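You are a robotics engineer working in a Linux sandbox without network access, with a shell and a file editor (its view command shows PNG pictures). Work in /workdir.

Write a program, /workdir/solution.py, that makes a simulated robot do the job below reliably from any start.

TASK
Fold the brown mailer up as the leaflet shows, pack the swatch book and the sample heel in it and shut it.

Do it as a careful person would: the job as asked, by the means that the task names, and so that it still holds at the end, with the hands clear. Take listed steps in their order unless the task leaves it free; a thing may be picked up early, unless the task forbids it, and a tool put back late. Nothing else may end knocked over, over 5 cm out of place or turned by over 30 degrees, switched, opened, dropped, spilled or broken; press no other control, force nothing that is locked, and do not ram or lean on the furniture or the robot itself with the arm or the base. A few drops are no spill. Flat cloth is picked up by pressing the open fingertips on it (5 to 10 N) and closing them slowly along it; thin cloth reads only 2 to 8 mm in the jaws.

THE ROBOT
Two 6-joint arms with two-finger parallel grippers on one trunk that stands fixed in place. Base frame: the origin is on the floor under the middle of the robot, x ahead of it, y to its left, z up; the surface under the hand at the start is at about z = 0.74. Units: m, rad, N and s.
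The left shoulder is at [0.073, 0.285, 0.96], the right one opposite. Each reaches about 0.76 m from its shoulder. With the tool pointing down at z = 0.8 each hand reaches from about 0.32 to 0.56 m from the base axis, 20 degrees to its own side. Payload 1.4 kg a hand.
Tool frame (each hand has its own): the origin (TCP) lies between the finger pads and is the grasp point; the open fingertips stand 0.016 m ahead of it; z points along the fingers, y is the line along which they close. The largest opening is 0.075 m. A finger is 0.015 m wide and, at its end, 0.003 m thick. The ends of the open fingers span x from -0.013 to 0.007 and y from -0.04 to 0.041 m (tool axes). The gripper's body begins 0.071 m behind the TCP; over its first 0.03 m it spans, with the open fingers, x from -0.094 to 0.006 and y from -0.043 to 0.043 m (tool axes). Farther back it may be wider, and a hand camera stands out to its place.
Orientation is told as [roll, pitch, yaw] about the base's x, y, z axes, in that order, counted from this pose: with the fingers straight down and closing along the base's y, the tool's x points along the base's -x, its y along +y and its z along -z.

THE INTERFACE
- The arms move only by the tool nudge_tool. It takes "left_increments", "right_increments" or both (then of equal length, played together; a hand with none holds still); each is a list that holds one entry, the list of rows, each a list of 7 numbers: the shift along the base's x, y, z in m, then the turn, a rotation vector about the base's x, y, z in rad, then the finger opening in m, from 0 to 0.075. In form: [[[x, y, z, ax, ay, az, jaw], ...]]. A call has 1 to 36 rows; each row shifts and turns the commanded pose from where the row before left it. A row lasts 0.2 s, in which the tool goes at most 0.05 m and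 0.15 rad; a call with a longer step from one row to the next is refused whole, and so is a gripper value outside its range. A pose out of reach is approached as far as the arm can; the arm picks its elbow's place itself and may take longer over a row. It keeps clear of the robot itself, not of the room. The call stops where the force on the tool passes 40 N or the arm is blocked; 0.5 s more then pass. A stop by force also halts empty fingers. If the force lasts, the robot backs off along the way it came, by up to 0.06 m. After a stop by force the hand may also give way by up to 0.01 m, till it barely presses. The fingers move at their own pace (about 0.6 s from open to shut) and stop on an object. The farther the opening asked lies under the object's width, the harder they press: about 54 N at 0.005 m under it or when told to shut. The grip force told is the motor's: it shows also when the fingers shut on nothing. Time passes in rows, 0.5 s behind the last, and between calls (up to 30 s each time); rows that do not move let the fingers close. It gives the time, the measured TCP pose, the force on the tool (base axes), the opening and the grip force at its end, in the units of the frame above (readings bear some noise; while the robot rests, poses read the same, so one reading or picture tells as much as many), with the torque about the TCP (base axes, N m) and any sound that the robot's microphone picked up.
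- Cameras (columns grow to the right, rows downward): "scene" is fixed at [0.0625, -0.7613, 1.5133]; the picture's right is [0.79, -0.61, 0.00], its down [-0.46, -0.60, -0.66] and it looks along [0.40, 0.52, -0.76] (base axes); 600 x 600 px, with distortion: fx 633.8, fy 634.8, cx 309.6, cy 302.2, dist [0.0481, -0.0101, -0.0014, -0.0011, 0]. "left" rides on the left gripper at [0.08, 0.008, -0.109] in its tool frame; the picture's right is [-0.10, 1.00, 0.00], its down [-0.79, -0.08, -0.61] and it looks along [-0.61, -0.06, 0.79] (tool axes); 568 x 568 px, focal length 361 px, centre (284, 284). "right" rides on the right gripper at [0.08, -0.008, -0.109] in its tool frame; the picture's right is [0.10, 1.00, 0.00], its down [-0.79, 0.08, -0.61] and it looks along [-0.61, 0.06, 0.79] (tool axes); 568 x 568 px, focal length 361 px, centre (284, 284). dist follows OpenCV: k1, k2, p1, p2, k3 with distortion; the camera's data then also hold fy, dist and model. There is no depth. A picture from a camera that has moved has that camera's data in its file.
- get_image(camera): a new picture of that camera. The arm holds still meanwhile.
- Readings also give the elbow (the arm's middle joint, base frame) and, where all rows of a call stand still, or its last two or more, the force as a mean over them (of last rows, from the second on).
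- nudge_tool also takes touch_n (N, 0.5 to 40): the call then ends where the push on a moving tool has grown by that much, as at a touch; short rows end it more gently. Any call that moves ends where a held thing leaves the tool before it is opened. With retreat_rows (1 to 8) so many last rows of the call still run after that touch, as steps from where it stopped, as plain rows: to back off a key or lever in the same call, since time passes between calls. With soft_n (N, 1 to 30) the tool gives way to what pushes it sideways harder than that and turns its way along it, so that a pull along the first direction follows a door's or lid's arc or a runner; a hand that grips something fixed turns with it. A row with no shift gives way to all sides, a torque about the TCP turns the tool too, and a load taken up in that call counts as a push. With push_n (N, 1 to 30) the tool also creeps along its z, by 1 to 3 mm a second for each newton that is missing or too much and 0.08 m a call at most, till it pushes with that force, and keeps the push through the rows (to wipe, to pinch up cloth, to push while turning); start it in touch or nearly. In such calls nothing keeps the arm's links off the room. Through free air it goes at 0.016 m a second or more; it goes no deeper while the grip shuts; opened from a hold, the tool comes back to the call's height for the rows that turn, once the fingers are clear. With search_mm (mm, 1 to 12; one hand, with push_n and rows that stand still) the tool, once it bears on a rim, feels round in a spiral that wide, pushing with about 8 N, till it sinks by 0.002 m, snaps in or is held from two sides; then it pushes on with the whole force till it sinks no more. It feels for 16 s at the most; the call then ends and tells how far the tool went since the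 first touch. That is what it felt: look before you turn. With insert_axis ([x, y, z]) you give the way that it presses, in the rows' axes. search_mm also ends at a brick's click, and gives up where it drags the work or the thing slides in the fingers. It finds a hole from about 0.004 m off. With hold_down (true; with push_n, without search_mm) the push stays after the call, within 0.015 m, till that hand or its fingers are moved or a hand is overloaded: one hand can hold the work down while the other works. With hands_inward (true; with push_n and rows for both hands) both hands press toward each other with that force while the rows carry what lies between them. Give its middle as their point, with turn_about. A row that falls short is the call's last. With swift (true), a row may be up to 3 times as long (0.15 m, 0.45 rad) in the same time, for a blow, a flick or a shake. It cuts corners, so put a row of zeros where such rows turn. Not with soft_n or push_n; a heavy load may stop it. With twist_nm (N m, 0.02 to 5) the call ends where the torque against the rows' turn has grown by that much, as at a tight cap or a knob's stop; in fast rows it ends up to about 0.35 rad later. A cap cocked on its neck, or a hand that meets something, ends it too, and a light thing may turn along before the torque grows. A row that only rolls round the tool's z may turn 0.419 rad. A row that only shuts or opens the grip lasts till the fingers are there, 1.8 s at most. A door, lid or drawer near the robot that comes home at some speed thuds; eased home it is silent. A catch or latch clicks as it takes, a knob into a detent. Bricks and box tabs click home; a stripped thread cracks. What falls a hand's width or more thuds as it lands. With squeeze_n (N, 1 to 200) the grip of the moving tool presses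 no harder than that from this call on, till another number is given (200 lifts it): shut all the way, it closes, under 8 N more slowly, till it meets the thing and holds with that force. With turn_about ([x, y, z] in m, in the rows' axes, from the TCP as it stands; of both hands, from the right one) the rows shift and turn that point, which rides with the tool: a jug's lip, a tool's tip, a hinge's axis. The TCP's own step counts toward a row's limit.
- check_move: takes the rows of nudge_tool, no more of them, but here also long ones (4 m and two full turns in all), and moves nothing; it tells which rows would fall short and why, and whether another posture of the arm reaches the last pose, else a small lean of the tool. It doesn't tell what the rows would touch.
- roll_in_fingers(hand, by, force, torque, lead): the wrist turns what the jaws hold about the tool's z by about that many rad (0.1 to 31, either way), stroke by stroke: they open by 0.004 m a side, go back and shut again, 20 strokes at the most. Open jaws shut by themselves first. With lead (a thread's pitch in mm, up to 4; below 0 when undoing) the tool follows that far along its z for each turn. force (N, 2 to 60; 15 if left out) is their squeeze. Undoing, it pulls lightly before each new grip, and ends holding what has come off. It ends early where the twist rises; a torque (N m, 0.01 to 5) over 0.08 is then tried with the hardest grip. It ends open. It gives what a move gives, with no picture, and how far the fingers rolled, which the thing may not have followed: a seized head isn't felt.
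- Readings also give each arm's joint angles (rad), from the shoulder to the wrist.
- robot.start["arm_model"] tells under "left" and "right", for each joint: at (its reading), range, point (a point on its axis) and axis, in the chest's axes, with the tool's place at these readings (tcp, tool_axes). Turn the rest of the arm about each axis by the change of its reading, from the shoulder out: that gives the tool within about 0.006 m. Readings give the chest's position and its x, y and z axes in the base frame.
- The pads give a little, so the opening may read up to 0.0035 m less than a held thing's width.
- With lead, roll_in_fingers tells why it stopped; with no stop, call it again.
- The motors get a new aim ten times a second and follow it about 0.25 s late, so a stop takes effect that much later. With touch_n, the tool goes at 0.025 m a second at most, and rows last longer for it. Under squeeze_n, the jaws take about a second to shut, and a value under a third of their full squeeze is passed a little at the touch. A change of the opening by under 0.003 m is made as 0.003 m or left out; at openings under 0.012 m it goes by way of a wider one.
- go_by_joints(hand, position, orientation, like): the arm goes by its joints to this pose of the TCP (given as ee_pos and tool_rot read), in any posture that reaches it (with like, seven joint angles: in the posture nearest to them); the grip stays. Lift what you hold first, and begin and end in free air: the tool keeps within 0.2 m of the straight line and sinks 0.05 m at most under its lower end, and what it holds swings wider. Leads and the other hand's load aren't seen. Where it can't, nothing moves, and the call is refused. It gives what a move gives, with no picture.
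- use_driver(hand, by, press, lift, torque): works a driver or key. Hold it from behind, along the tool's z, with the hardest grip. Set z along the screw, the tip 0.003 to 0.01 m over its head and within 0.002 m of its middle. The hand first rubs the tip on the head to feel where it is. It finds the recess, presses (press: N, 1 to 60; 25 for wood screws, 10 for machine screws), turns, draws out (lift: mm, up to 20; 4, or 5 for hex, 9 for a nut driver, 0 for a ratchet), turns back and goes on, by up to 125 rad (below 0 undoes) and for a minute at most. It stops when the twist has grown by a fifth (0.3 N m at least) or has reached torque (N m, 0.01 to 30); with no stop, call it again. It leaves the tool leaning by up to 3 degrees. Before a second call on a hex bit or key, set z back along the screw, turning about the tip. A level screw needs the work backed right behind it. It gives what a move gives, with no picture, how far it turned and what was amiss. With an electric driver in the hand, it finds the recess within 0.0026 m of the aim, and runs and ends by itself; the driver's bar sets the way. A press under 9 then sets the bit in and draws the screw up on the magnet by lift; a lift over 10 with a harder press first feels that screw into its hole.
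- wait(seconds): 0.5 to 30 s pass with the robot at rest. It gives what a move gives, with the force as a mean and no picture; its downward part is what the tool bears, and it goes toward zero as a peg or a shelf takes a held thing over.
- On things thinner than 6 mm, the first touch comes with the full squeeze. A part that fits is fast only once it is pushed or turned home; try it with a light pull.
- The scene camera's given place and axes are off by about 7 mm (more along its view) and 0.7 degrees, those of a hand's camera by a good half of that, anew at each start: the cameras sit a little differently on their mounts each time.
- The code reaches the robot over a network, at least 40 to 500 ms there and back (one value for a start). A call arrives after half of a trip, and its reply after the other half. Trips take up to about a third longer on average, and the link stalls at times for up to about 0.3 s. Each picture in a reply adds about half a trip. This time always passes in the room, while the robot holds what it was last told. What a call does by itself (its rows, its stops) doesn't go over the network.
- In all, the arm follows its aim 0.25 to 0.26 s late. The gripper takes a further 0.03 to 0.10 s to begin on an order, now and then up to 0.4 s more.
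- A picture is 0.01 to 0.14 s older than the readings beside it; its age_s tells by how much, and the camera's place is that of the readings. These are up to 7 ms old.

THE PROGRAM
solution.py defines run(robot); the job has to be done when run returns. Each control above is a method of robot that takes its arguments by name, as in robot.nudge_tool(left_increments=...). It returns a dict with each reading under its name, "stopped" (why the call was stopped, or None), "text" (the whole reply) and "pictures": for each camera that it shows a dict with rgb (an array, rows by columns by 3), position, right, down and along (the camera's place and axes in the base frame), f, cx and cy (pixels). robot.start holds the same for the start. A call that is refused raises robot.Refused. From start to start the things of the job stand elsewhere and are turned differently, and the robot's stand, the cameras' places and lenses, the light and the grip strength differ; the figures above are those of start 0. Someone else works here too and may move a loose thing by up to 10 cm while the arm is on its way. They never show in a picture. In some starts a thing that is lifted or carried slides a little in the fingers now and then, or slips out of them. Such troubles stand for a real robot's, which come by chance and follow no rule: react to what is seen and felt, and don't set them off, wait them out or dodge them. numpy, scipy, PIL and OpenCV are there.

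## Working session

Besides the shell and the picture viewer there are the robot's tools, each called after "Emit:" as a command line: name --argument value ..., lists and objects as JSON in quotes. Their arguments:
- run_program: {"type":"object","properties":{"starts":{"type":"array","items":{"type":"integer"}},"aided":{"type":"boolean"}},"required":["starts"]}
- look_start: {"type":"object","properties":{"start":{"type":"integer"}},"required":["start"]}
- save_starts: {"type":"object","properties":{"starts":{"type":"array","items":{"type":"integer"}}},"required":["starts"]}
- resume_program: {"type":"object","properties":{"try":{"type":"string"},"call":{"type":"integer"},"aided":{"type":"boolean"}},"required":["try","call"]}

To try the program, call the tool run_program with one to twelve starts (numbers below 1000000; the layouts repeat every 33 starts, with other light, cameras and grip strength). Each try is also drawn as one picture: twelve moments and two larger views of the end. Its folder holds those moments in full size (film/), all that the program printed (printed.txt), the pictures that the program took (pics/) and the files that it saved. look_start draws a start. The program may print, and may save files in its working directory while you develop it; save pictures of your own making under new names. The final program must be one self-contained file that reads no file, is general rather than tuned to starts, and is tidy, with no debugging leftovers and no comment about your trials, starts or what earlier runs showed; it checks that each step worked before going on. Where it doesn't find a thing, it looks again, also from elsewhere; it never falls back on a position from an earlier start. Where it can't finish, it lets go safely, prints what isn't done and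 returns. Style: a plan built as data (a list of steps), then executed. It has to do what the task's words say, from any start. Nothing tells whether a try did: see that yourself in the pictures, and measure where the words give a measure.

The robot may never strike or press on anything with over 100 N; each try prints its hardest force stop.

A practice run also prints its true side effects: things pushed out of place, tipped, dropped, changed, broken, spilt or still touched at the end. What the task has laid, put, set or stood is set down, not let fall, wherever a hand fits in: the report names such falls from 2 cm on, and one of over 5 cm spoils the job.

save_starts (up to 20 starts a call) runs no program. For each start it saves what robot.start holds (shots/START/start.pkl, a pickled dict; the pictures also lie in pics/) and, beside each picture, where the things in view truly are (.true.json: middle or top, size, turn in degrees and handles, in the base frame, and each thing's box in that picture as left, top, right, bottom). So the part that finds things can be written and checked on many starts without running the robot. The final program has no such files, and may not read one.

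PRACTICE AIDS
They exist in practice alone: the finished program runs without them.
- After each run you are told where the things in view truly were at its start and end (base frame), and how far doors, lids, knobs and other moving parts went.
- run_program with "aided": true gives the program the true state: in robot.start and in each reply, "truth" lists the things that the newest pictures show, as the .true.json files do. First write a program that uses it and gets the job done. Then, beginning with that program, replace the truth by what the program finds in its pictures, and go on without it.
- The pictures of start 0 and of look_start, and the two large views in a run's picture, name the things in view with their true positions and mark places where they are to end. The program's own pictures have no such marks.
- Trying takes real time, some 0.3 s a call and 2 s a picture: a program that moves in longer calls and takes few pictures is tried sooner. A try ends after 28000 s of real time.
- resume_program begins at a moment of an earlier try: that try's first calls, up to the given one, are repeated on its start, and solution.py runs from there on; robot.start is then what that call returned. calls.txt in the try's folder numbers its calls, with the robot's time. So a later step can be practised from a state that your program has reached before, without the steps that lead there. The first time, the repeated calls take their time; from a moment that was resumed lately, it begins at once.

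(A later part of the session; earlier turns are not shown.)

```bash
cd /workdir; cp -r src src_103
cat solution.py
```

```text
import sys; sys.path.insert(0, '/workdir/dev')
import devrun; devrun.OPT.update(last=int('99'), resume='', first=int('0'), patch='')
run = devrun.run
```

Emit:
run_program --starts '[18,26,32,39,47,41,45,60]' --aided true

```text
start 18: the program ran to its end; ended at 1305 s after 605 calls; force stops 0; side effects: none; picture: runs/103_start18/film.png
truly, at the start (base frame, m): brown mailer middle [0.321, -0.091, 0.741], turned -74.0 degrees; swatch book middle [0.328, 0.269, 0.748], turned -176.0 degrees; brown mailer inside top [0.325, -0.09, 0.743], turned -74.0 degrees; sample heel middle [0.285, -0.443, 0.748], turned -5.0 degrees; brown mailer right front ear middle [0.266, -0.241, 0.741], turned to -0.0 degrees (shut 90.0, open 0.0); brown mailer right wall top middle [0.367, -0.254, 0.741], turned to 0.0 degrees (shut 90.0, open 0.0); brown mailer right outer wall middle [0.358, -0.221, 0.741], turned to 0.0 degrees (shut 90.0, open 0.0); brown mailer right inner wall middle [0.377, -0.287, 0.741], turned to 0.0 degrees (shut 90.0, open 0.0); brown mailer left wall top middle [0.274, 0.072, 0.741], turned to 0.0 degrees (shut 90.0, open 0.0); brown mailer left outer wall middle [0.284, 0.039, 0.741], turned to 0.0 degrees (shut 90.0, open 0.0); brown mailer left inner wall middle [0.265, 0.105, 0.741], turned to 0.0 degrees (shut 90.0, open 0.0); brown mailer left front ear middle [0.195, 0.007, 0.741], turned to -0.0 degrees (shut 90.0, open 0.0); brown mailer left back ear middle [0.376, 0.059, 0.741], turned to 0.0 degrees (shut 90.0, open 0.0); brown mailer front wall middle [0.229, -0.117, 0.741], turned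 to 0.0 degrees (shut 90.0, open 0.0); brown mailer right back ear middle [0.447, -0.189, 0.741], turned to 0.0 degrees (shut 90.0, open 0.0); brown mailer back wall middle [0.413, -0.065, 0.741], turned to -0.0 degrees (shut 90.0, open 0.0)
truly, at the end (base frame, m): brown mailer right wall top middle [0.415, -0.106, 0.804], turned to 90.7 degrees (shut 90.0, open 0.0); brown mailer left wall top middle [0.419, 0.095, 0.804], turned to 90.8 degrees (shut 90.0, open 0.0); brown mailer right outer wall middle [0.415, -0.109, 0.773], turned to 89.6 degrees (shut 90.0, open 0.0); brown mailer right lid wing middle [0.415, -0.098, 0.779], turned to 89.1 degrees (shut 90.0, open 0.0); brown mailer right inner wall middle [0.415, -0.102, 0.773], turned to 88.7 degrees (shut 90.0, open 0.0); brown mailer left outer wall middle [0.419, 0.098, 0.773], turned to 89.6 degrees (shut 90.0, open 0.0); brown mailer left lid wing middle [0.419, 0.087, 0.779], turned to 89.1 degrees (shut 90.0, open 0.0); brown mailer left inner wall middle [0.419, 0.091, 0.773], turned to 88.5 degrees (shut 90.0, open 0.0); brown mailer lid middle [0.417, -0.006, 0.802], turned to 90.9 degrees (shut 90.0, open 0.0); brown mailer front wall middle [0.352, -0.004, 0.773], turned to 89.2 degrees (shut 90.0, open 0.0); brown mailer back wall middle [0.48, -0.007, 0.773], turned to 91.2 degrees (shut 90.0, open 0.0); orange t-shirt middle [0.585, 0.382, 0.779], its own corners (two of the hem, then the upper outer ends) [[0.575, 0.487, 0.743], [0.602, 0.382, 0.742], [0.45, 0.458, 0.754], [0.643, 0.462, 0.741]], the middle of its top edge [0.552, 0.279, 0.743], 13% lying open; mailer leaflet middle [0.754, -0.048, 0.873], turned -85.0 degrees; red cloth middle [0.532, -0.577, 0.762], its own corners [[0.52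, -0.591, 0.741], [0.622, -0.568, 0.741], [0.434, -0.594, 0.759], [0.426, -0.596, 0.742]], 19% lying open
truly, parts that move: brown mailer right front ear turns from 90 (shut) to 0 (open) degrees: -0 at the start, -3.2 to 164.6 on the way, 89.6 at the end; brown mailer right wall top turns from 90 (shut) to 0 (open) degrees: 0 at the start, 0 to 99.2 on the way, 90.7 at the end; brown mailer right outer wall turns from 90 (shut) to 0 (open) degrees: 0 at the start, 0 to 90.4 on the way, 89.6 at the end; brown mailer right inner wall turns from 90 (shut) to 0 (open) degrees: 0 at the start, 0 to 106.8 on the way, 88.7 at the end; brown mailer left wall top turns from 90 (shut) to 0 (open) degrees: 0 at the start, 0 to 98.5 on the way, 90.8 at the end; brown mailer left outer wall turns from 90 (shut) to 0 (open) degrees: 0 at the start, 0 to 90.6 on the way, 89.6 at the end; brown mailer left inner wall turns from 90 (shut) to 0 (open) degrees: 0 at the start, 0 to 98.3 on the way, 88.5 at the end; brown mailer left front ear turns from 90 (shut) to 0 (open) degrees: -0 at the start, -3.2 to 163.8 on the way, 89.6 at the end
  MISS 4 pry the right lid wing up
  STOP stopped in row 5 (left hand): the held thing left the tool; the commanded pose is now the measured one
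  STOP stopped in row 5 (right hand): the held thing left the tool; the commanded pose is now the measured one
  STOP None short by 0.063 m and 0.314 rad; no clear posture reaches the last pose from here; it does with the tool turned by [0.175, 0.157, 0.087] rad about the base axe
  STOP None row 1 (row 1: joint 6 at its end (1 is at the shoulder); short by 0.249 m and 2.391 rad; another posture of the arm reaches the last pose)
  STOP None ort by 0.021 m and 0.105 rad; no clear posture reaches the last pose from here; it does with the tool turned by [-0.157, 0.209, -0.052] rad about the base axe
  STOP None row 1 (row 1: joint 6 at its end (1 is at the shoulder); short by 0.253 m and 2.409 rad; another posture of the arm reaches the last pose)
DONE
END #605 back=91 flap=89 front=89 lbe=90 lfe=90 li=88 lo=90 lt=91 lw=89 lid=91 rbe=90 rfe=90 ri=89 ro=90 rt=91 rw=89

start 26: the program ran to its end; ended at 1008 s after 541 calls; force stops 0; side effects: none; picture: runs/103_start26/film.png
truly, at the start (base frame, m): brown mailer middle [0.405, -0.121, 0.741], turned -103.0 degrees; swatch book middle [0.377, 0.263, 0.748], turned -160.0 degrees; brown mailer inside top [0.409, -0.122, 0.743], turned -103.0 degrees; sample heel middle [0.409, -0.469, 0.748], turned -8.0 degrees; brown mailer right inner wall middle [0.36, -0.32, 0.741], turned to 0.0 degrees (shut 90.0, open 0.0); brown mailer right wall top middle [0.367, -0.287, 0.741], turned to 0.0 degrees (shut 90.0, open 0.0); brown mailer right outer wall middle [0.375, -0.253, 0.741], turned to 0.0 degrees (shut 90.0, open 0.0); brown mailer left front ear middle [0.341, 0.025, 0.741], turned to -0.0 degrees (shut 90.0, open 0.0); brown mailer right front ear middle [0.284, -0.226, 0.741],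 turned to -0.0 degrees (shut 90.0, open 0.0); brown mailer front wall middle [0.312, -0.1, 0.741], turned to 0.0 degrees (shut 90.0, open 0.0); brown mailer right back ear middle [0.468, -0.267, 0.741], turned to 0.0 degrees (shut 90.0, open 0.0); brown mailer left outer wall middle [0.434, 0.01, 0.741], turned to 0.0 degrees (shut 90.0, open 0.0); brown mailer left wall top middle [0.442, 0.044, 0.741], turned to 0.0 degrees (shut 90.0, open 0.0); brown mailer left inner wall middle [0.45, 0.078, 0.741], turned to 0.0 degrees (shut 90.0, open 0.0); brown mailer right lid wing middle [0.565, -0.276, 0.741], turned to 0.0 degrees (shut 90.0, open 0.0); brown mailer back wall middle [0.498, -0.142, 0.741], turned to -0.0 degrees (shut 90.0, open 0.0)
truly, at the end (base frame, m): brown mailer right wall top middle [0.429, -0.103, 0.804], turned to 91.2 degrees (shut 90.0, open 0.0); brown mailer left wall top middle [0.427, 0.097, 0.804], turned to 91.6 degrees (shut 90.0, open 0.0); brown mailer right outer wall middle [0.429, -0.106, 0.773], turned to 89.6 degrees (shut 90.0, open 0.0); brown mailer right lid wing middle [0.429, -0.095, 0.779], turned to 89.1 degrees (shut 90.0, open 0.0); brown mailer left outer wall middle [0.427, 0.101, 0.773], turned to 89.6 degrees (shut 90.0, open 0.0); brown mailer left lid wing middle [0.427, 0.09, 0.779], turned to 89.0 degrees (shut 90.0, open 0.0); brown mailer left inner wall middle [0.427, 0.094, 0.773], turned to 87.7 degrees (shut 90.0, open 0.0); brown mailer lid middle [0.429, -0.003, 0.802], turned to 91.0 degrees (shut 90.0, open 0.0); brown mailer front wall middle [0.364, -0.003, 0.773], turned to 89.2 degrees (shut 90.0, open 0.0); brown mailer tuck flap middle [0.367, -0.003, 0.772], turned to 88.6 degrees (shut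 90.0, open 0.0); brown mailer back wall middle [0.492, -0.002, 0.773], turned to 91.2 degrees (shut 90.0, open 0.0); orange t-shirt middle [0.683, 0.393, 0.784], its own corners (two of the hem, then the upper outer ends) [[0.675, 0.487, 0.744], [0.702, 0.383, 0.742], [0.554, 0.474, 0.752], [0.742, 0.462, 0.741]], the middle of its top edge [0.651, 0.283, 0.744], 12% lying open
truly, parts that move: brown mailer right inner wall turns from 90 (shut) to 0 (open) degrees: 0 at the start, 0 to 108.2 on the way, 88.2 at the end; brown mailer right wall top turns from 90 (shut) to 0 (open) degrees: 0 at the start, 0 to 99 on the way, 91.2 at the end; brown mailer right outer wall turns from 90 (shut) to 0 (open) degrees: 0 at the start, 0 to 90.4 on the way, 89.6 at the end; brown mailer left front ear turns from 90 (shut) to 0 (open) degrees: -0 at the start, -4 to 164.2 on the way, 89.6 at the end; brown mailer right front ear turns from 90 (shut) to 0 (open) degrees: -0 at the start, -4 to 159.6 on the way, 89.6 at the end; brown mailer front wall turns from 90 (shut) to 0 (open) degrees: 0 at the start, 0 to 136.6 on the way, 89.2 at the end; brown mailer right back ear turns from 90 (shut) to 0 (open) degrees: 0 at the start, -62.1 to 154 on the way, 89.6 at the end; brown mailer left outer wall turns from 90 (shut) to 0 (open) degrees: 0 at the start, 0 to 90.6 on the way, 89.6 at the end
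DONE
END #541 back=91 flap=89 front=89 lbe=90 lfe=90 li=88 lo=90 lt=92 lw=89 lid=91 rbe=90 rfe=90 ri=88 ro=90 rt=91 rw=89

start 32: the program ran to its end; ended at 718 s after 326 calls; force stops 0; side effects: none; picture: runs/103_start32/film.png
truly, at the start (base frame, m): brown mailer middle [0.375, -0.167, 0.741], turned -73.0 degrees; swatch book middle [0.433, 0.157, 0.748], turned -175.0 degrees; brown mailer inside top [0.379, -0.166, 0.743], turned -73.0 degrees; sample heel middle [0.411, -0.491, 0.748], turned -3.0 degrees; brown mailer left inner wall middle [0.316, 0.028, 0.741], turned to 0.0 degrees (shut 90.0, open 0.0); brown mailer left wall top middle [0.326, -0.004, 0.741], turned to 0.0 degrees (shut 90.0, open 0.0); brown mailer left outer wall middle [0.336, -0.038, 0.741], turned to 0.0 degrees (shut 90.0, open 0.0); brown mailer left front ear middle [0.248, -0.071, 0.741], turned to -0.0 degrees (shut 90.0, open 0.0); brown mailer left back ear middle [0.428, -0.017, 0.741], turned to 0.0 degrees (shut 90.0, open 0.0); brown mailer front wall middle [0.284, -0.195, 0.741], turned to 0.0 degrees (shut 90.0, open 0.0); brown mailer left lid wing middle [0.524, -0.002, 0.741], turned to 0.0 degrees (shut 90.0, open 0.0); brown mailer back wall middle [0.467, -0.14, 0.741], turned to -0.0 degrees (shut 90.0, open 0.0); brown mailer lid middle [0.557, -0.113, 0.741], turned to 0.0 degrees (shut 90.0, open 0.0); brown mailer right front ear middle [0.322, -0.317, 0.741], turned to -0.0 degrees (shut 90.0, open 0.0); brown mailer right outer wall middle [0.414, -0.296, 0.741], turned to 0.0 degrees (shut 90.0, open 0.0); brown mailer right inner wall middle [0.434, -0.363, 0.741], turned to 0.0 degrees (shut 90.0, open 0.0)
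truly, at the end (base frame, m): brown mailer middle [0.414, -0.004, 0.741], turned -90.0 degrees; swatch book middle [0.437, 0.35, 0.748], turned -160.0 degrees; brown mailer inside top [0.418, -0.004, 0.743], turned -90.0 degrees; sample heel middle [0.411, -0.491, 0.748], turned -3.0 degrees; brown mailer right lid wing middle [0.481, -0.117, 0.869], turned to 25.7 degrees (shut 90.0, open 0.0); brown mailer left lid wing middle [0.492, 0.111, 0.868], turned to 0.6 degrees (shut 90.0, open 0.0); brown mailer right inner wall middle [0.413, -0.208, 0.742], turned to -0.0 degrees (shut 90.0, open 0.0); brown mailer right front ear middle [0.37, -0.102, 0.778], turned to 93.5 degrees (shut 90.0, open 0.0); brown mailer right wall top middle [0.413, -0.174, 0.742], turned to 0.2 degrees (shut 90.0, open 0.0); brown mailer left inner wall middle [0.415, 0.2, 0.742], turned to -0.0 degrees (shut 90.0, open 0.0); brown mailer right back ear middle [0.452, -0.105, 0.775], turned to 89.0 degrees (shut 90.0, open 0.0); brown mailer tuck flap middle [0.499, -0.004, 0.956], turned to 2.4 degrees (shut 90.0, open 0.0); brown mailer left front ear middle [0.37, 0.094, 0.778], turned to 94.0 degrees (shut 90.0, open 0.0); brown mailer left wall top middle [0.414, 0.166, 0.742], turned to 1.1 degrees (shut 90.0, open 0.0); brown mailer left back ear middle [0.454, 0.101, 0.775], turned to 79.7 degrees (shut 90.0, open 0.0); brown mailer right outer wall middle [0.413, -0.139, 0.742], turned to 0.2 degrees (shut 90.0, open 0.0)
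truly, parts that move: brown mailer left inner wall turns from 90 (shut) to 0 (open) degrees: 0 at the start, 0 to 0 on the way, -0 at the end; brown mailer left wall top turns from 90 (shut) to 0 (open) degrees: 0 at the start, 0 to 1.6 on the way, 1.1 at the end; brown mailer left outer wall turns from 90 (shut) to 0 (open) degrees: 0 at the start, -0.1 to 4.7 on the way, 0.2 at the end; brown mailer left front ear turns from 90 (shut) to 0 (open) degrees: -0 at the start, -4.5 to 159.3 on the way, 94 at the end; brown mailer left back ear turns from 90 (shut) to 0 (open) degrees: 0 at the start, -12.7 to 135.7 on the way, 79.7 at the end; brown mailer front wall turns from 90 (shut) to 0 (open) degrees: 0 at the start, 0 to 136.9 on the way, 75.6 at the end; brown mailer left lid wing turns from 90 (shut) to 0 (open) degrees: 0 at the start, 0 to 0.7 on the way, 0.6 at the end; brown mailer back wall turns from 90 (shut) to 0 (open) degrees: -0 at the start, -0.3 to 142 on the way, 83.4 at the end
  MISS 14 set the back wall upright
  MISS 14 set the back wall upright
  MISS 14 set the back wall upright
  MISS 14 set the back wall upright
  MISS 14 set the back wall upright
  MISS 14 set the back wall upright
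FAILED set the back wall upright it didn't come out right
END #326 back=83 flap=2 front=76 lbe=80 lfe=94 rbe=89 rfe=94 rw=26

start 39: the program ran to its end; ended at 1087 s after 563 calls; force stops 0; side effects: none; picture: runs/103_start39/film.png
truly, at the start (base frame, m): brown mailer middle [0.482, -0.099, 0.741], turned -117.0 degrees; swatch book middle [0.365, 0.239, 0.748], turned 158.0 degrees; brown mailer inside top [0.486, -0.1, 0.743], turned -117.0 degrees; sample heel middle [0.418, -0.46, 0.748], turned -4.0 degrees; brown mailer right front ear middle [0.34, -0.169, 0.741], turned to -0.0 degrees (shut 90.0, open 0.0); brown mailer right wall top middle [0.404, -0.249, 0.741], turned to 0.0 degrees (shut 90.0, open 0.0); brown mailer right outer wall middle [0.42, -0.218, 0.741], turned to 0.0 degrees (shut 90.0, open 0.0); brown mailer right inner wall middle [0.388, -0.28, 0.741], turned to 0.0 degrees (shut 90.0, open 0.0); brown mailer left front ear middle [0.458, 0.059, 0.741], turned to -0.0 degrees (shut 90.0, open 0.0); brown mailer front wall middle [0.398, -0.055, 0.741], turned to 0.0 degrees (shut 90.0, open 0.0); brown mailer right back ear middle [0.507, -0.256, 0.741], turned to 0.0 degrees (shut 90.0, open 0.0); brown mailer left outer wall middle [0.545, 0.021, 0.741], turned to 0.0 degrees (shut 90.0, open 0.0); brown mailer back wall middle [0.567, -0.143, 0.741], turned to -0.0 degrees (shut 90.0, open 0.0); brown mailer left wall top middle [0.561, 0.052, 0.741], turned to 0.0 degrees (shut 90.0, open 0.0); brown mailer left inner wall middle [0.576, 0.083, 0.741], turned to 0.0 degrees (shut 90.0, open 0.0); brown mailer right lid wing middle [0.599, -0.289, 0.741], turned to 0.0 degrees (shut 90.0, open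 0.0)
truly, at the end (base frame, m): brown mailer right wall top middle [0.423, -0.102, 0.804], turned to 91.8 degrees (shut 90.0, open 0.0); brown mailer left wall top middle [0.424, 0.098, 0.804], turned to 91.1 degrees (shut 90.0, open 0.0); brown mailer right outer wall middle [0.423, -0.105, 0.773], turned to 89.6 degrees (shut 90.0, open 0.0); brown mailer left outer wall middle [0.424, 0.102, 0.773], turned to 89.6 degrees (shut 90.0, open 0.0); brown mailer right lid wing middle [0.423, -0.094, 0.779], turned to 89.0 degrees (shut 90.0, open 0.0); brown mailer left lid wing middle [0.424, 0.091, 0.779], turned to 89.1 degrees (shut 90.0, open 0.0); brown mailer left inner wall middle [0.424, 0.095, 0.773], turned to 88.3 degrees (shut 90.0, open 0.0); brown mailer lid middle [0.424, -0.002, 0.802], turned to 90.9 degrees (shut 90.0, open 0.0); brown mailer front wall middle [0.359, -0.001, 0.773], turned to 89.2 degrees (shut 90.0, open 0.0); brown mailer back wall middle [0.487, -0.002, 0.773], turned to 91.2 degrees (shut 90.0, open 0.0); orange t-shirt middle [0.683, 0.393, 0.784], its own corners (two of the hem, then the upper outer ends) [[0.675, 0.487, 0.744], [0.702, 0.383, 0.742], [0.554, 0.474, 0.752], [0.742, 0.462, 0.741]], the middle of its top edge [0.651, 0.283, 0.744], 12% lying open
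truly, parts that move: brown mailer right front ear turns from 90 (shut) to 0 (open) degrees: -0 at the start, -4.2 to 158.7 on the way, 89.6 at the end; brown mailer right wall top turns from 90 (shut) to 0 (open) degrees: 0 at the start, 0 to 98.6 on the way, 91.8 at the end; brown mailer right outer wall turns from 90 (shut) to 0 (open) degrees: 0 at the start, 0 to 90.4 on the way, 89.6 at the end; brown mailer right inner wall turns from 90 (shut) to 0 (open) degrees: 0 at the start, 0 to 98.5 on the way, 87.5 at the end; brown mailer left front ear turns from 90 (shut) to 0 (open) degrees: -0 at the start, -4.2 to 157.1 on the way, 89.6 at the end; brown mailer front wall turns from 90 (shut) to 0 (open) degrees: 0 at the start, 0 to 136.8 on the way, 89.2 at the end; brown mailer right back ear turns from 90 (shut) to 0 (open) degrees: 0 at the start, -66.2 to 150.6 on the way, 89.6 at the end; brown mailer left outer wall turns from 90 (shut) to 0 (open) degrees: 0 at the start, 0 to 90.5 on the way, 89.6 at the end
  MISS 4 pry the right lid wing up
  STOP stopped in row 5 (left hand): the held thing left the tool; the commanded pose is now the measured one
  STOP stopped in row 5 (right hand): the held thing left the tool; the commanded pose is now the measured one
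  STOP stopped in row 2 (right hand): the held thing left the tool; the commanded pose is now the measured one
DONE
END #563 back=91 flap=89 front=89 lbe=90 lfe=90 li=88 lo=90 lt=91 lw=89 lid=91 rbe=90 rfe=90 ri=88 ro=90 rt=92 rw=89

start 47: the program ran to its end; ended at 808 s after 486 calls; force stops 0; side effects: none; picture: runs/103_start47/film.png
truly, at the start (base frame, m): brown mailer middle [0.399, 0.0, 0.741], turned -50.0 degrees; swatch book middle [0.244, 0.287, 0.748], turned -24.0 degrees; brown mailer inside top [0.403, 0.003, 0.743], turned -50.0 degrees; sample heel middle [0.654, -0.276, 0.748], turned 49.0 degrees; brown mailer left outer wall middle [0.312, 0.104, 0.741], turned to 0.0 degrees (shut 90.0, open 0.0); brown mailer left wall top middle [0.29, 0.13, 0.741], turned to 0.0 degrees (shut 90.0, open 0.0); brown mailer left inner wall middle [0.268, 0.156, 0.741], turned to 0.0 degrees (shut 90.0, open 0.0); brown mailer left back ear middle [0.389, 0.159, 0.741], turned to 0.0 degrees (shut 90.0, open 0.0); brown mailer left front ear middle [0.245, 0.038, 0.741], turned to -0.0 degrees (shut 90.0, open 0.0); brown mailer back wall middle [0.473, 0.062, 0.741], turned to -0.0 degrees (shut 90.0, open 0.0); brown mailer front wall middle [0.327, -0.061, 0.741], turned to 0.0 degrees (shut 90.0, open 0.0); brown mailer left lid wing middle [0.471, 0.212, 0.741], turned to 0.0 degrees (shut 90.0, open 0.0); brown mailer lid middle [0.544, 0.123, 0.741], turned to 0.0 degrees (shut 90.0, open 0.0); brown mailer right outer wall middle [0.486, -0.103, 0.741], turned to 0.0 degrees (shut 90.0, open 0.0); brown mailer right back ear middle [0.554, -0.037, 0.741], turned to 0.0 degrees (shut 90.0, open 0.0); brown mailer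 right front ear middle [0.41, -0.159, 0.741], turned to -0.0 degrees (shut 90.0, open 0.0)
truly, at the end (base frame, m): brown mailer middle [0.399, 0.0, 0.741], turned -50.0 degrees; swatch book middle [0.244, 0.287, 0.748], turned -24.0 degrees; brown mailer inside top [0.403, 0.003, 0.743], turned -50.0 degrees; sample heel middle [0.654, -0.276, 0.748], turned 49.0 degrees; brown mailer right front ear middle [0.41, -0.159, 0.741], turned to -0.0 degrees (shut 90.0, open 0.0); brown mailer left back ear middle [0.389, 0.159, 0.741], turned to 0.0 degrees (shut 90.0, open 0.0); brown mailer left lid wing middle [0.471, 0.212, 0.741], turned to 0.0 degrees (shut 90.0, open 0.0); brown mailer left inner wall middle [0.268, 0.156, 0.741], turned to 0.0 degrees (shut 90.0, open 0.0); brown mailer left wall top middle [0.29, 0.13, 0.741], turned to 0.0 degrees (shut 90.0, open 0.0); brown mailer left outer wall middle [0.312, 0.104, 0.741], turned to 0.0 degrees (shut 90.0, open 0.0); brown mailer right wall top middle [0.509, -0.129, 0.741], turned to 0.0 degrees (shut 90.0, open 0.0); brown mailer right outer wall middle [0.486, -0.103, 0.741], turned to 0.0 degrees (shut 90.0, open 0.0); brown mailer right inner wall middle [0.531, -0.156, 0.741], turned to 0.0 degrees (shut 90.0, open 0.0); brown mailer front wall middle [0.327, -0.061, 0.741], turned to 0.0 degrees (shut 90.0, open 0.0); brown mailer back wall middle [0.473, 0.062, 0.741], turned to -0.0 degrees (shut 90.0, open 0.0); brown mailer lid middle [0.544, 0.123, 0.741], turned to 0.0 degrees (shut 90.0, open 0.0)
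truly, parts that move: brown mailer left outer wall turns from 90 (shut) to 0 (open) degrees: 0 at the start, 0 to 0 on the way, 0 at the end; brown mailer left wall top turns from 90 (shut) to 0 (open) degrees: 0 at the start, 0 to 0 on the way, 0 at the end; brown mailer left inner wall turns from 90 (shut) to 0 (open) degrees: 0 at the start, 0 to 0 on the way, 0 at the end; brown mailer left back ear turns from 90 (shut) to 0 (open) degrees: 0 at the start, 0 to 0 on the way, 0 at the end; brown mailer left front ear turns from 90 (shut) to 0 (open) degrees: -0 at the start, -0 to -0 on the way, -0 at the end; brown mailer back wall turns from 90 (shut) to 0 (open) degrees: -0 at the start, -0 to -0 on the way, -0 at the end; brown mailer front wall turns from 90 (shut) to 0 (open) degrees: 0 at the start, 0 to 0 on the way, 0 at the end; brown mailer left lid wing turns from 90 (shut) to 0 (open) degrees: 0 at the start, 0 to 0 on the way, 0 at the end
  TROUBLE the swatch book is nowhere to be seen
  MISS 0 find the mailer, the swatch book and the sample heel
  TROUBLE the swatch book is nowhere to be seen
  MISS 0 find the mailer, the swatch book and the sample heel
  TROUBLE the swatch book is nowhere to be seen
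  MISS 0 find the mailer, the swatch book and the sample heel
  TROUBLE the swatch book is nowhere to be seen
  MISS 0 find the mailer, the swatch book and the sample heel
  TROUBLE the swatch book is nowhere to be seen
  MISS 0 find the mailer, the swatch book and the sample heel
  TROUBLE the swatch book is nowhere to be seen
  MISS 0 find the mailer, the swatch book and the sample heel
FAILED find the mailer, the swatch book and the sample heel the swatch book is nowhere to be seen
END #486

start 41: the program ran to its end; ended at 1242 s after 621 calls; force stops 0; side effects: none; picture: runs/103_start41/film.png
truly, at the start (base frame, m): brown mailer middle [0.318, -0.123, 0.741], turned -89.0 degrees; swatch book middle [0.394, 0.267, 0.748], turned -61.0 degrees; brown mailer inside top [0.322, -0.123, 0.743], turned -89.0 degrees; sample heel middle [0.375, -0.467, 0.748], turned -10.0 degrees; brown mailer right outer wall middle [0.322, -0.258, 0.741], turned to 0.0 degrees (shut 90.0, open 0.0); brown mailer right wall top middle [0.323, -0.292, 0.741], turned to 0.0 degrees (shut 90.0, open 0.0); brown mailer right front ear middle [0.227, -0.254, 0.741], turned to -0.0 degrees (shut 90.0, open 0.0); brown mailer right inner wall middle [0.324, -0.327, 0.741], turned to 0.0 degrees (shut 90.0, open 0.0); brown mailer right back ear middle [0.416, -0.249, 0.741], turned to 0.0 degrees (shut 90.0, open 0.0); brown mailer front wall middle [0.223, -0.125, 0.741], turned to 0.0 degrees (shut 90.0, open 0.0); brown mailer back wall middle [0.414, -0.12, 0.741], turned to -0.0 degrees (shut 90.0, open 0.0); brown mailer right lid wing middle [0.512, -0.233, 0.741], turned to 0.0 degrees (shut 90.0, open 0.0); brown mailer lid middle [0.508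, -0.118, 0.741], turned to -0.0 degrees (shut 90.0, open 0.0); brown mailer left outer wall middle [0.315, 0.012, 0.741], turned to 0.0 degrees (shut 90.0, open 0.0); brown mailer left front ear middle [0.221, 0.003, 0.741], turned to -0.0 degrees (shut 90.0, open 0.0); brown mailer left back ear middle [0.409, 0.008, 0.741], turned to 0.0 degrees (shut 90.0, open 0.0)
truly, at the end (base frame, m): brown mailer right wall top middle [0.406, -0.107, 0.805], turned to 90.1 degrees (shut 90.0, open 0.0); brown mailer left wall top middle [0.409, 0.093, 0.805], turned to 90.0 degrees (shut 90.0, open 0.0); brown mailer right outer wall middle [0.406, -0.11, 0.773], turned to 89.6 degrees (shut 90.0, open 0.0); brown mailer right lid wing middle [0.406, -0.099, 0.779], turned to 89.1 degrees (shut 90.0, open 0.0); brown mailer left outer wall middle [0.409, 0.097, 0.773], turned to 89.6 degrees (shut 90.0, open 0.0); brown mailer right inner wall middle [0.406, -0.103, 0.773], turned to 89.2 degrees (shut 90.0, open 0.0); brown mailer left lid wing middle [0.408, 0.086, 0.779], turned to 89.1 degrees (shut 90.0, open 0.0); brown mailer lid middle [0.408, -0.007, 0.802], turned to 90.9 degrees (shut 90.0, open 0.0); brown mailer front wall middle [0.343, -0.006, 0.773], turned to 89.2 degrees (shut 90.0, open 0.0); brown mailer back wall middle [0.471, -0.007, 0.773], turned to 91.2 degrees (shut 90.0, open 0.0); orange t-shirt middle [0.633, 0.393, 0.784], its own corners (two of the hem, then the upper outer ends) [[0.625, 0.487, 0.744], [0.652, 0.383, 0.742], [0.504, 0.473, 0.752], [0.692, 0.462, 0.741]], the middle of its top edge [0.601, 0.283, 0.744], 12% lying open
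truly, parts that move: brown mailer right outer wall turns from 90 (shut) to 0 (open) degrees: 0 at the start, 0 to 90.4 on the way, 89.6 at the end; brown mailer right wall top turns from 90 (shut) to 0 (open) degrees: 0 at the start, 0 to 98.3 on the way, 90.1 at the end; brown mailer right front ear turns from 90 (shut) to 0 (open) degrees: -0 at the start, -3.7 to 155 on the way, 89.6 at the end; brown mailer right inner wall turns from 90 (shut) to 0 (open) degrees: 0 at the start, 0 to 109.3 on the way, 89.2 at the end; brown mailer right back ear turns from 90 (shut) to 0 (open) degrees: 0 at the start, -60.2 to 147.9 on the way, 89.6 at the end; brown mailer front wall turns from 90 (shut) to 0 (open) degrees: 0 at the start, 0 to 136.4 on the way, 89.2 at the end; brown mailer back wall turns from 90 (shut) to 0 (open) degrees: -0 at the start, -1 to 156.7 on the way, 91.2 at the end; brown mailer right lid wing turns from 90 (shut) to 0 (open) degrees: 0 at the start, -48.6 to 144.3 on the way, 89.1 at the end
  MISS 4 pry the right lid wing up
  TROUBLE something holds a hand back
  MISS 7 turn the mailer square to the robot
  STOP stopped in row 5 (left hand): the held thing left the tool; the commanded pose is now the measured one
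DONE
END #621 back=91 flap=89 front=89 lbe=90 lfe=90 li=89 lo=90 lt=90 lw=89 lid=91 rbe=90 rfe=90 ri=89 ro=90 rt=90 rw=89

start 45: the program ran to its end; ended at 1227 s after 577 calls; force stops 0; side effects: none; picture: runs/103_start45/film.png
truly, at the start (base frame, m): brown mailer middle [0.44, -0.153, 0.741], turned -116.0 degrees; swatch book middle [0.452, 0.189, 0.748], turned -80.0 degrees; brown mailer inside top [0.444, -0.154, 0.743], turned -116.0 degrees; sample heel middle [0.429, -0.513, 0.748], turned 5.0 degrees; brown mailer right inner wall middle [0.352, -0.337, 0.741], turned to 0.0 degrees (shut 90.0, open 0.0); brown mailer right wall top middle [0.367, -0.306, 0.741], turned to 0.0 degrees (shut 90.0, open 0.0); brown mailer right outer wall middle [0.382, -0.275, 0.741], turned to 0.0 degrees (shut 90.0, open 0.0); brown mailer right front ear middle [0.3, -0.228, 0.741], turned to -0.0 degrees (shut 90.0, open 0.0); brown mailer right back ear middle [0.47, -0.309, 0.741], turned to 0.0 degrees (shut 90.0, open 0.0); brown mailer front wall middle [0.355, -0.112, 0.741], turned to 0.0 degrees (shut 90.0, open 0.0); brown mailer back wall middle [0.527, -0.194, 0.741], turned to -0.0 degrees (shut 90.0, open 0.0); brown mailer right lid wing middle [0.563, -0.339, 0.741], turned to 0.0 degrees (shut 90.0, open 0.0); brown mailer lid middle [0.611, -0.234, 0.741], turned to 0.0 degrees (shut 90.0, open 0.0); brown mailer left front ear middle [0.411, 0.004, 0.741], turned to -0.0 degrees (shut 90.0, open 0.0); brown mailer left outer wall middle [0.499, -0.031, 0.741], turned to 0.0 degrees (shut 90.0, open 0.0); brown mailer left back ear middle [0.581, -0.077, 0.741], turned to 0.0 degrees (shut 90.0, open 0.0)
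truly, at the end (base frame, m): brown mailer right wall top middle [0.428, -0.104, 0.804], turned to 91.4 degrees (shut 90.0, open 0.0); brown mailer left wall top middle [0.425, 0.096, 0.804], turned to 90.7 degrees (shut 90.0, open 0.0); brown mailer right outer wall middle [0.429, -0.107, 0.773], turned to 89.6 degrees (shut 90.0, open 0.0); brown mailer right lid wing middle [0.428, -0.096, 0.779], turned to 89.1 degrees (shut 90.0, open 0.0); brown mailer right inner wall middle [0.428, -0.1, 0.773], turned to 88.0 degrees (shut 90.0, open 0.0); brown mailer left outer wall middle [0.425, 0.1, 0.773], turned to 89.6 degrees (shut 90.0, open 0.0); brown mailer left lid wing middle [0.425, 0.089, 0.779], turned to 89.1 degrees (shut 90.0, open 0.0); brown mailer lid middle [0.427, -0.004, 0.802], turned to 90.9 degrees (shut 90.0, open 0.0); brown mailer front wall middle [0.362, -0.005, 0.773], turned to 89.2 degrees (shut 90.0, open 0.0); brown mailer back wall middle [0.49, -0.003, 0.773], turned to 91.2 degrees (shut 90.0, open 0.0); orange t-shirt middle [0.733, 0.343, 0.784], its own corners (two of the hem, then the upper outer ends) [[0.725, 0.437, 0.744], [0.752, 0.333, 0.742], [0.604, 0.424, 0.752], [0.792, 0.412, 0.741]], the middle of its top edge [0.701, 0.233, 0.744], 12% lying open
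truly, parts that move: brown mailer right inner wall turns from 90 (shut) to 0 (open) degrees: 0 at the start, 0 to 108.3 on the way, 88 at the end; brown mailer right wall top turns from 90 (shut) to 0 (open) degrees: 0 at the start, 0 to 98.4 on the way, 91.4 at the end; brown mailer right outer wall turns from 90 (shut) to 0 (open) degrees: 0 at the start, -0.1 to 90.5 on the way, 89.6 at the end; brown mailer right front ear turns from 90 (shut) to 0 (open) degrees: -0 at the start, -4.5 to 165.1 on the way, 89.6 at the end; brown mailer right back ear turns from 90 (shut) to 0 (open) degrees: 0 at the start, -61.9 to 155.4 on the way, 89.6 at the end; brown mailer front wall turns from 90 (shut) to 0 (open) degrees: 0 at the start, 0 to 136.6 on the way, 89.2 at the end; brown mailer back wall turns from 90 (shut) to 0 (open) degrees: -0 at the start, -1 to 157.3 on the way, 91.2 at the end; brown mailer right lid wing turns from 90 (shut) to 0 (open) degrees: 0 at the start, -50.4 to 145.3 on the way, 89.1 at the end
  MISS 4 pry the right lid wing up
  STOP stopped in row 5 (left hand): the held thing left the tool; the commanded pose is now the measured one
  STOP stopped in row 1 (left hand): the held thing left the tool; the commanded pose is now the measured one
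  STOP stopped in row 3 (right hand): the held thing left the tool; the commanded pose is now the measured one
DONE
END #577 back=91 flap=89 front=89 lbe=90 lfe=90 li=89 lo=90 lt=91 lw=89 lid=91 rbe=90 rfe=90 ri=88 ro=90 rt=91 rw=89

start 60: the program ran to its end; ended at 1103 s after 572 calls; force stops 0; side effects: none; picture: runs/103_start60/film.png
truly, at the start (base frame, m): brown mailer middle [0.452, -0.101, 0.741], turned -118.0 degrees; swatch book middle [0.364, 0.273, 0.748], turned -179.0 degrees; brown mailer inside top [0.456, -0.103, 0.743], turned -118.0 degrees; sample heel middle [0.444, -0.441, 0.748], turned -8.0 degrees; brown mailer right outer wall middle [0.389, -0.221, 0.741], turned to 0.0 degrees (shut 90.0, open 0.0); brown mailer right wall top middle [0.373, -0.251, 0.741], turned to 0.0 degrees (shut 90.0, open 0.0); brown mailer right inner wall middle [0.357, -0.282, 0.741], turned to 0.0 degrees (shut 90.0, open 0.0); brown mailer right front ear middle [0.309, -0.171, 0.741], turned to -0.0 degrees (shut 90.0, open 0.0); brown mailer left front ear middle [0.428, 0.057, 0.741], turned to -0.0 degrees (shut 90.0, open 0.0); brown mailer right back ear middle [0.476, -0.259, 0.741], turned to 0.0 degrees (shut 90.0, open 0.0); brown mailer front wall middle [0.368, -0.057, 0.741], turned to 0.0 degrees (shut 90.0, open 0.0); brown mailer back wall middle [0.537, -0.145, 0.741], turned to -0.0 degrees (shut 90.0, open 0.0); brown mailer left outer wall middle [0.515, 0.019, 0.741], turned to 0.0 degrees (shut 90.0, open 0.0); brown mailer left wall top middle [0.531, 0.049, 0.741], turned to 0.0 degrees (shut 90.0, open 0.0); brown mailer left inner wall middle [0.547, 0.08, 0.741], turned to 0.0 degrees (shut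 90.0, open 0.0); brown mailer right lid wing middle [0.567, -0.292, 0.741], turned to 0.0 degrees (shut 90.0, open 0.0)
truly, at the end (base frame, m): brown mailer right wall top middle [0.424, -0.099, 0.804], turned to 90.8 degrees (shut 90.0, open 0.0); brown mailer left wall top middle [0.426, 0.102, 0.804], turned to 90.7 degrees (shut 90.0, open 0.0); brown mailer right outer wall middle [0.424, -0.102, 0.773], turned to 89.6 degrees (shut 90.0, open 0.0); brown mailer right lid wing middle [0.424, -0.091, 0.779], turned to 89.1 degrees (shut 90.0, open 0.0); brown mailer left outer wall middle [0.426, 0.105, 0.773], turned to 89.6 degrees (shut 90.0, open 0.0); brown mailer left lid wing middle [0.426, 0.094, 0.779], turned to 89.1 degrees (shut 90.0, open 0.0); brown mailer left inner wall middle [0.426, 0.098, 0.773], turned to 88.6 degrees (shut 90.0, open 0.0); brown mailer lid middle [0.425, 0.002, 0.802], turned to 91.0 degrees (shut 90.0, open 0.0); brown mailer front wall middle [0.361, 0.002, 0.773], turned to 89.2 degrees (shut 90.0, open 0.0); brown mailer tuck flap middle [0.364, 0.002, 0.772], turned to 88.7 degrees (shut 90.0, open 0.0); brown mailer back wall middle [0.488, 0.001, 0.773], turned to 91.2 degrees (shut 90.0, open 0.0); orange t-shirt middle [0.683, 0.393, 0.784], its own corners (two of the hem, then the upper outer ends) [[0.675, 0.487, 0.744], [0.702, 0.383, 0.742], [0.554, 0.474, 0.752], [0.742, 0.462, 0.741]], the middle of its top edge [0.651, 0.283, 0.744], 12% lying open
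truly, parts that move: brown mailer right outer wall turns from 90 (shut) to 0 (open) degrees: 0 at the start, 0 to 90.4 on the way, 89.6 at the end; brown mailer right wall top turns from 90 (shut) to 0 (open) degrees: 0 at the start, 0 to 98.2 on the way, 90.8 at the end; brown mailer right inner wall turns from 90 (shut) to 0 (open) degrees: 0 at the start, 0 to 98.7 on the way, 88.6 at the end; brown mailer right front ear turns from 90 (shut) to 0 (open) degrees: -0 at the start, -3.3 to 150.3 on the way, 89.6 at the end; brown mailer left front ear turns from 90 (shut) to 0 (open) degrees: -0 at the start, -3.3 to 153.3 on the way, 89.6 at the end; brown mailer right back ear turns from 90 (shut) to 0 (open) degrees: 0 at the start, -43 to 154.6 on the way, 89.6 at the end; brown mailer front wall turns from 90 (shut) to 0 (open) degrees: 0 at the start, 0 to 136.2 on the way, 89.2 at the end; brown mailer back wall turns from 90 (shut) to 0 (open) degrees: -0 at the start, -0.6 to 151.8 on the way, 91.2 at the end
  MISS 4 pry the right lid wing up
  STOP stopped in row 5 (left hand): the held thing left the tool; the commanded pose is now the measured one
  STOP stopped in row 5 (right hand): the held thing left the tool; the commanded pose is now the measured one
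DONE
END #572 back=91 flap=89 front=89 lbe=90 lfe=90 li=89 lo=90 lt=91 lw=89 lid=91 rbe=90 rfe=90 ri=89 ro=90 rt=91 rw=89
```

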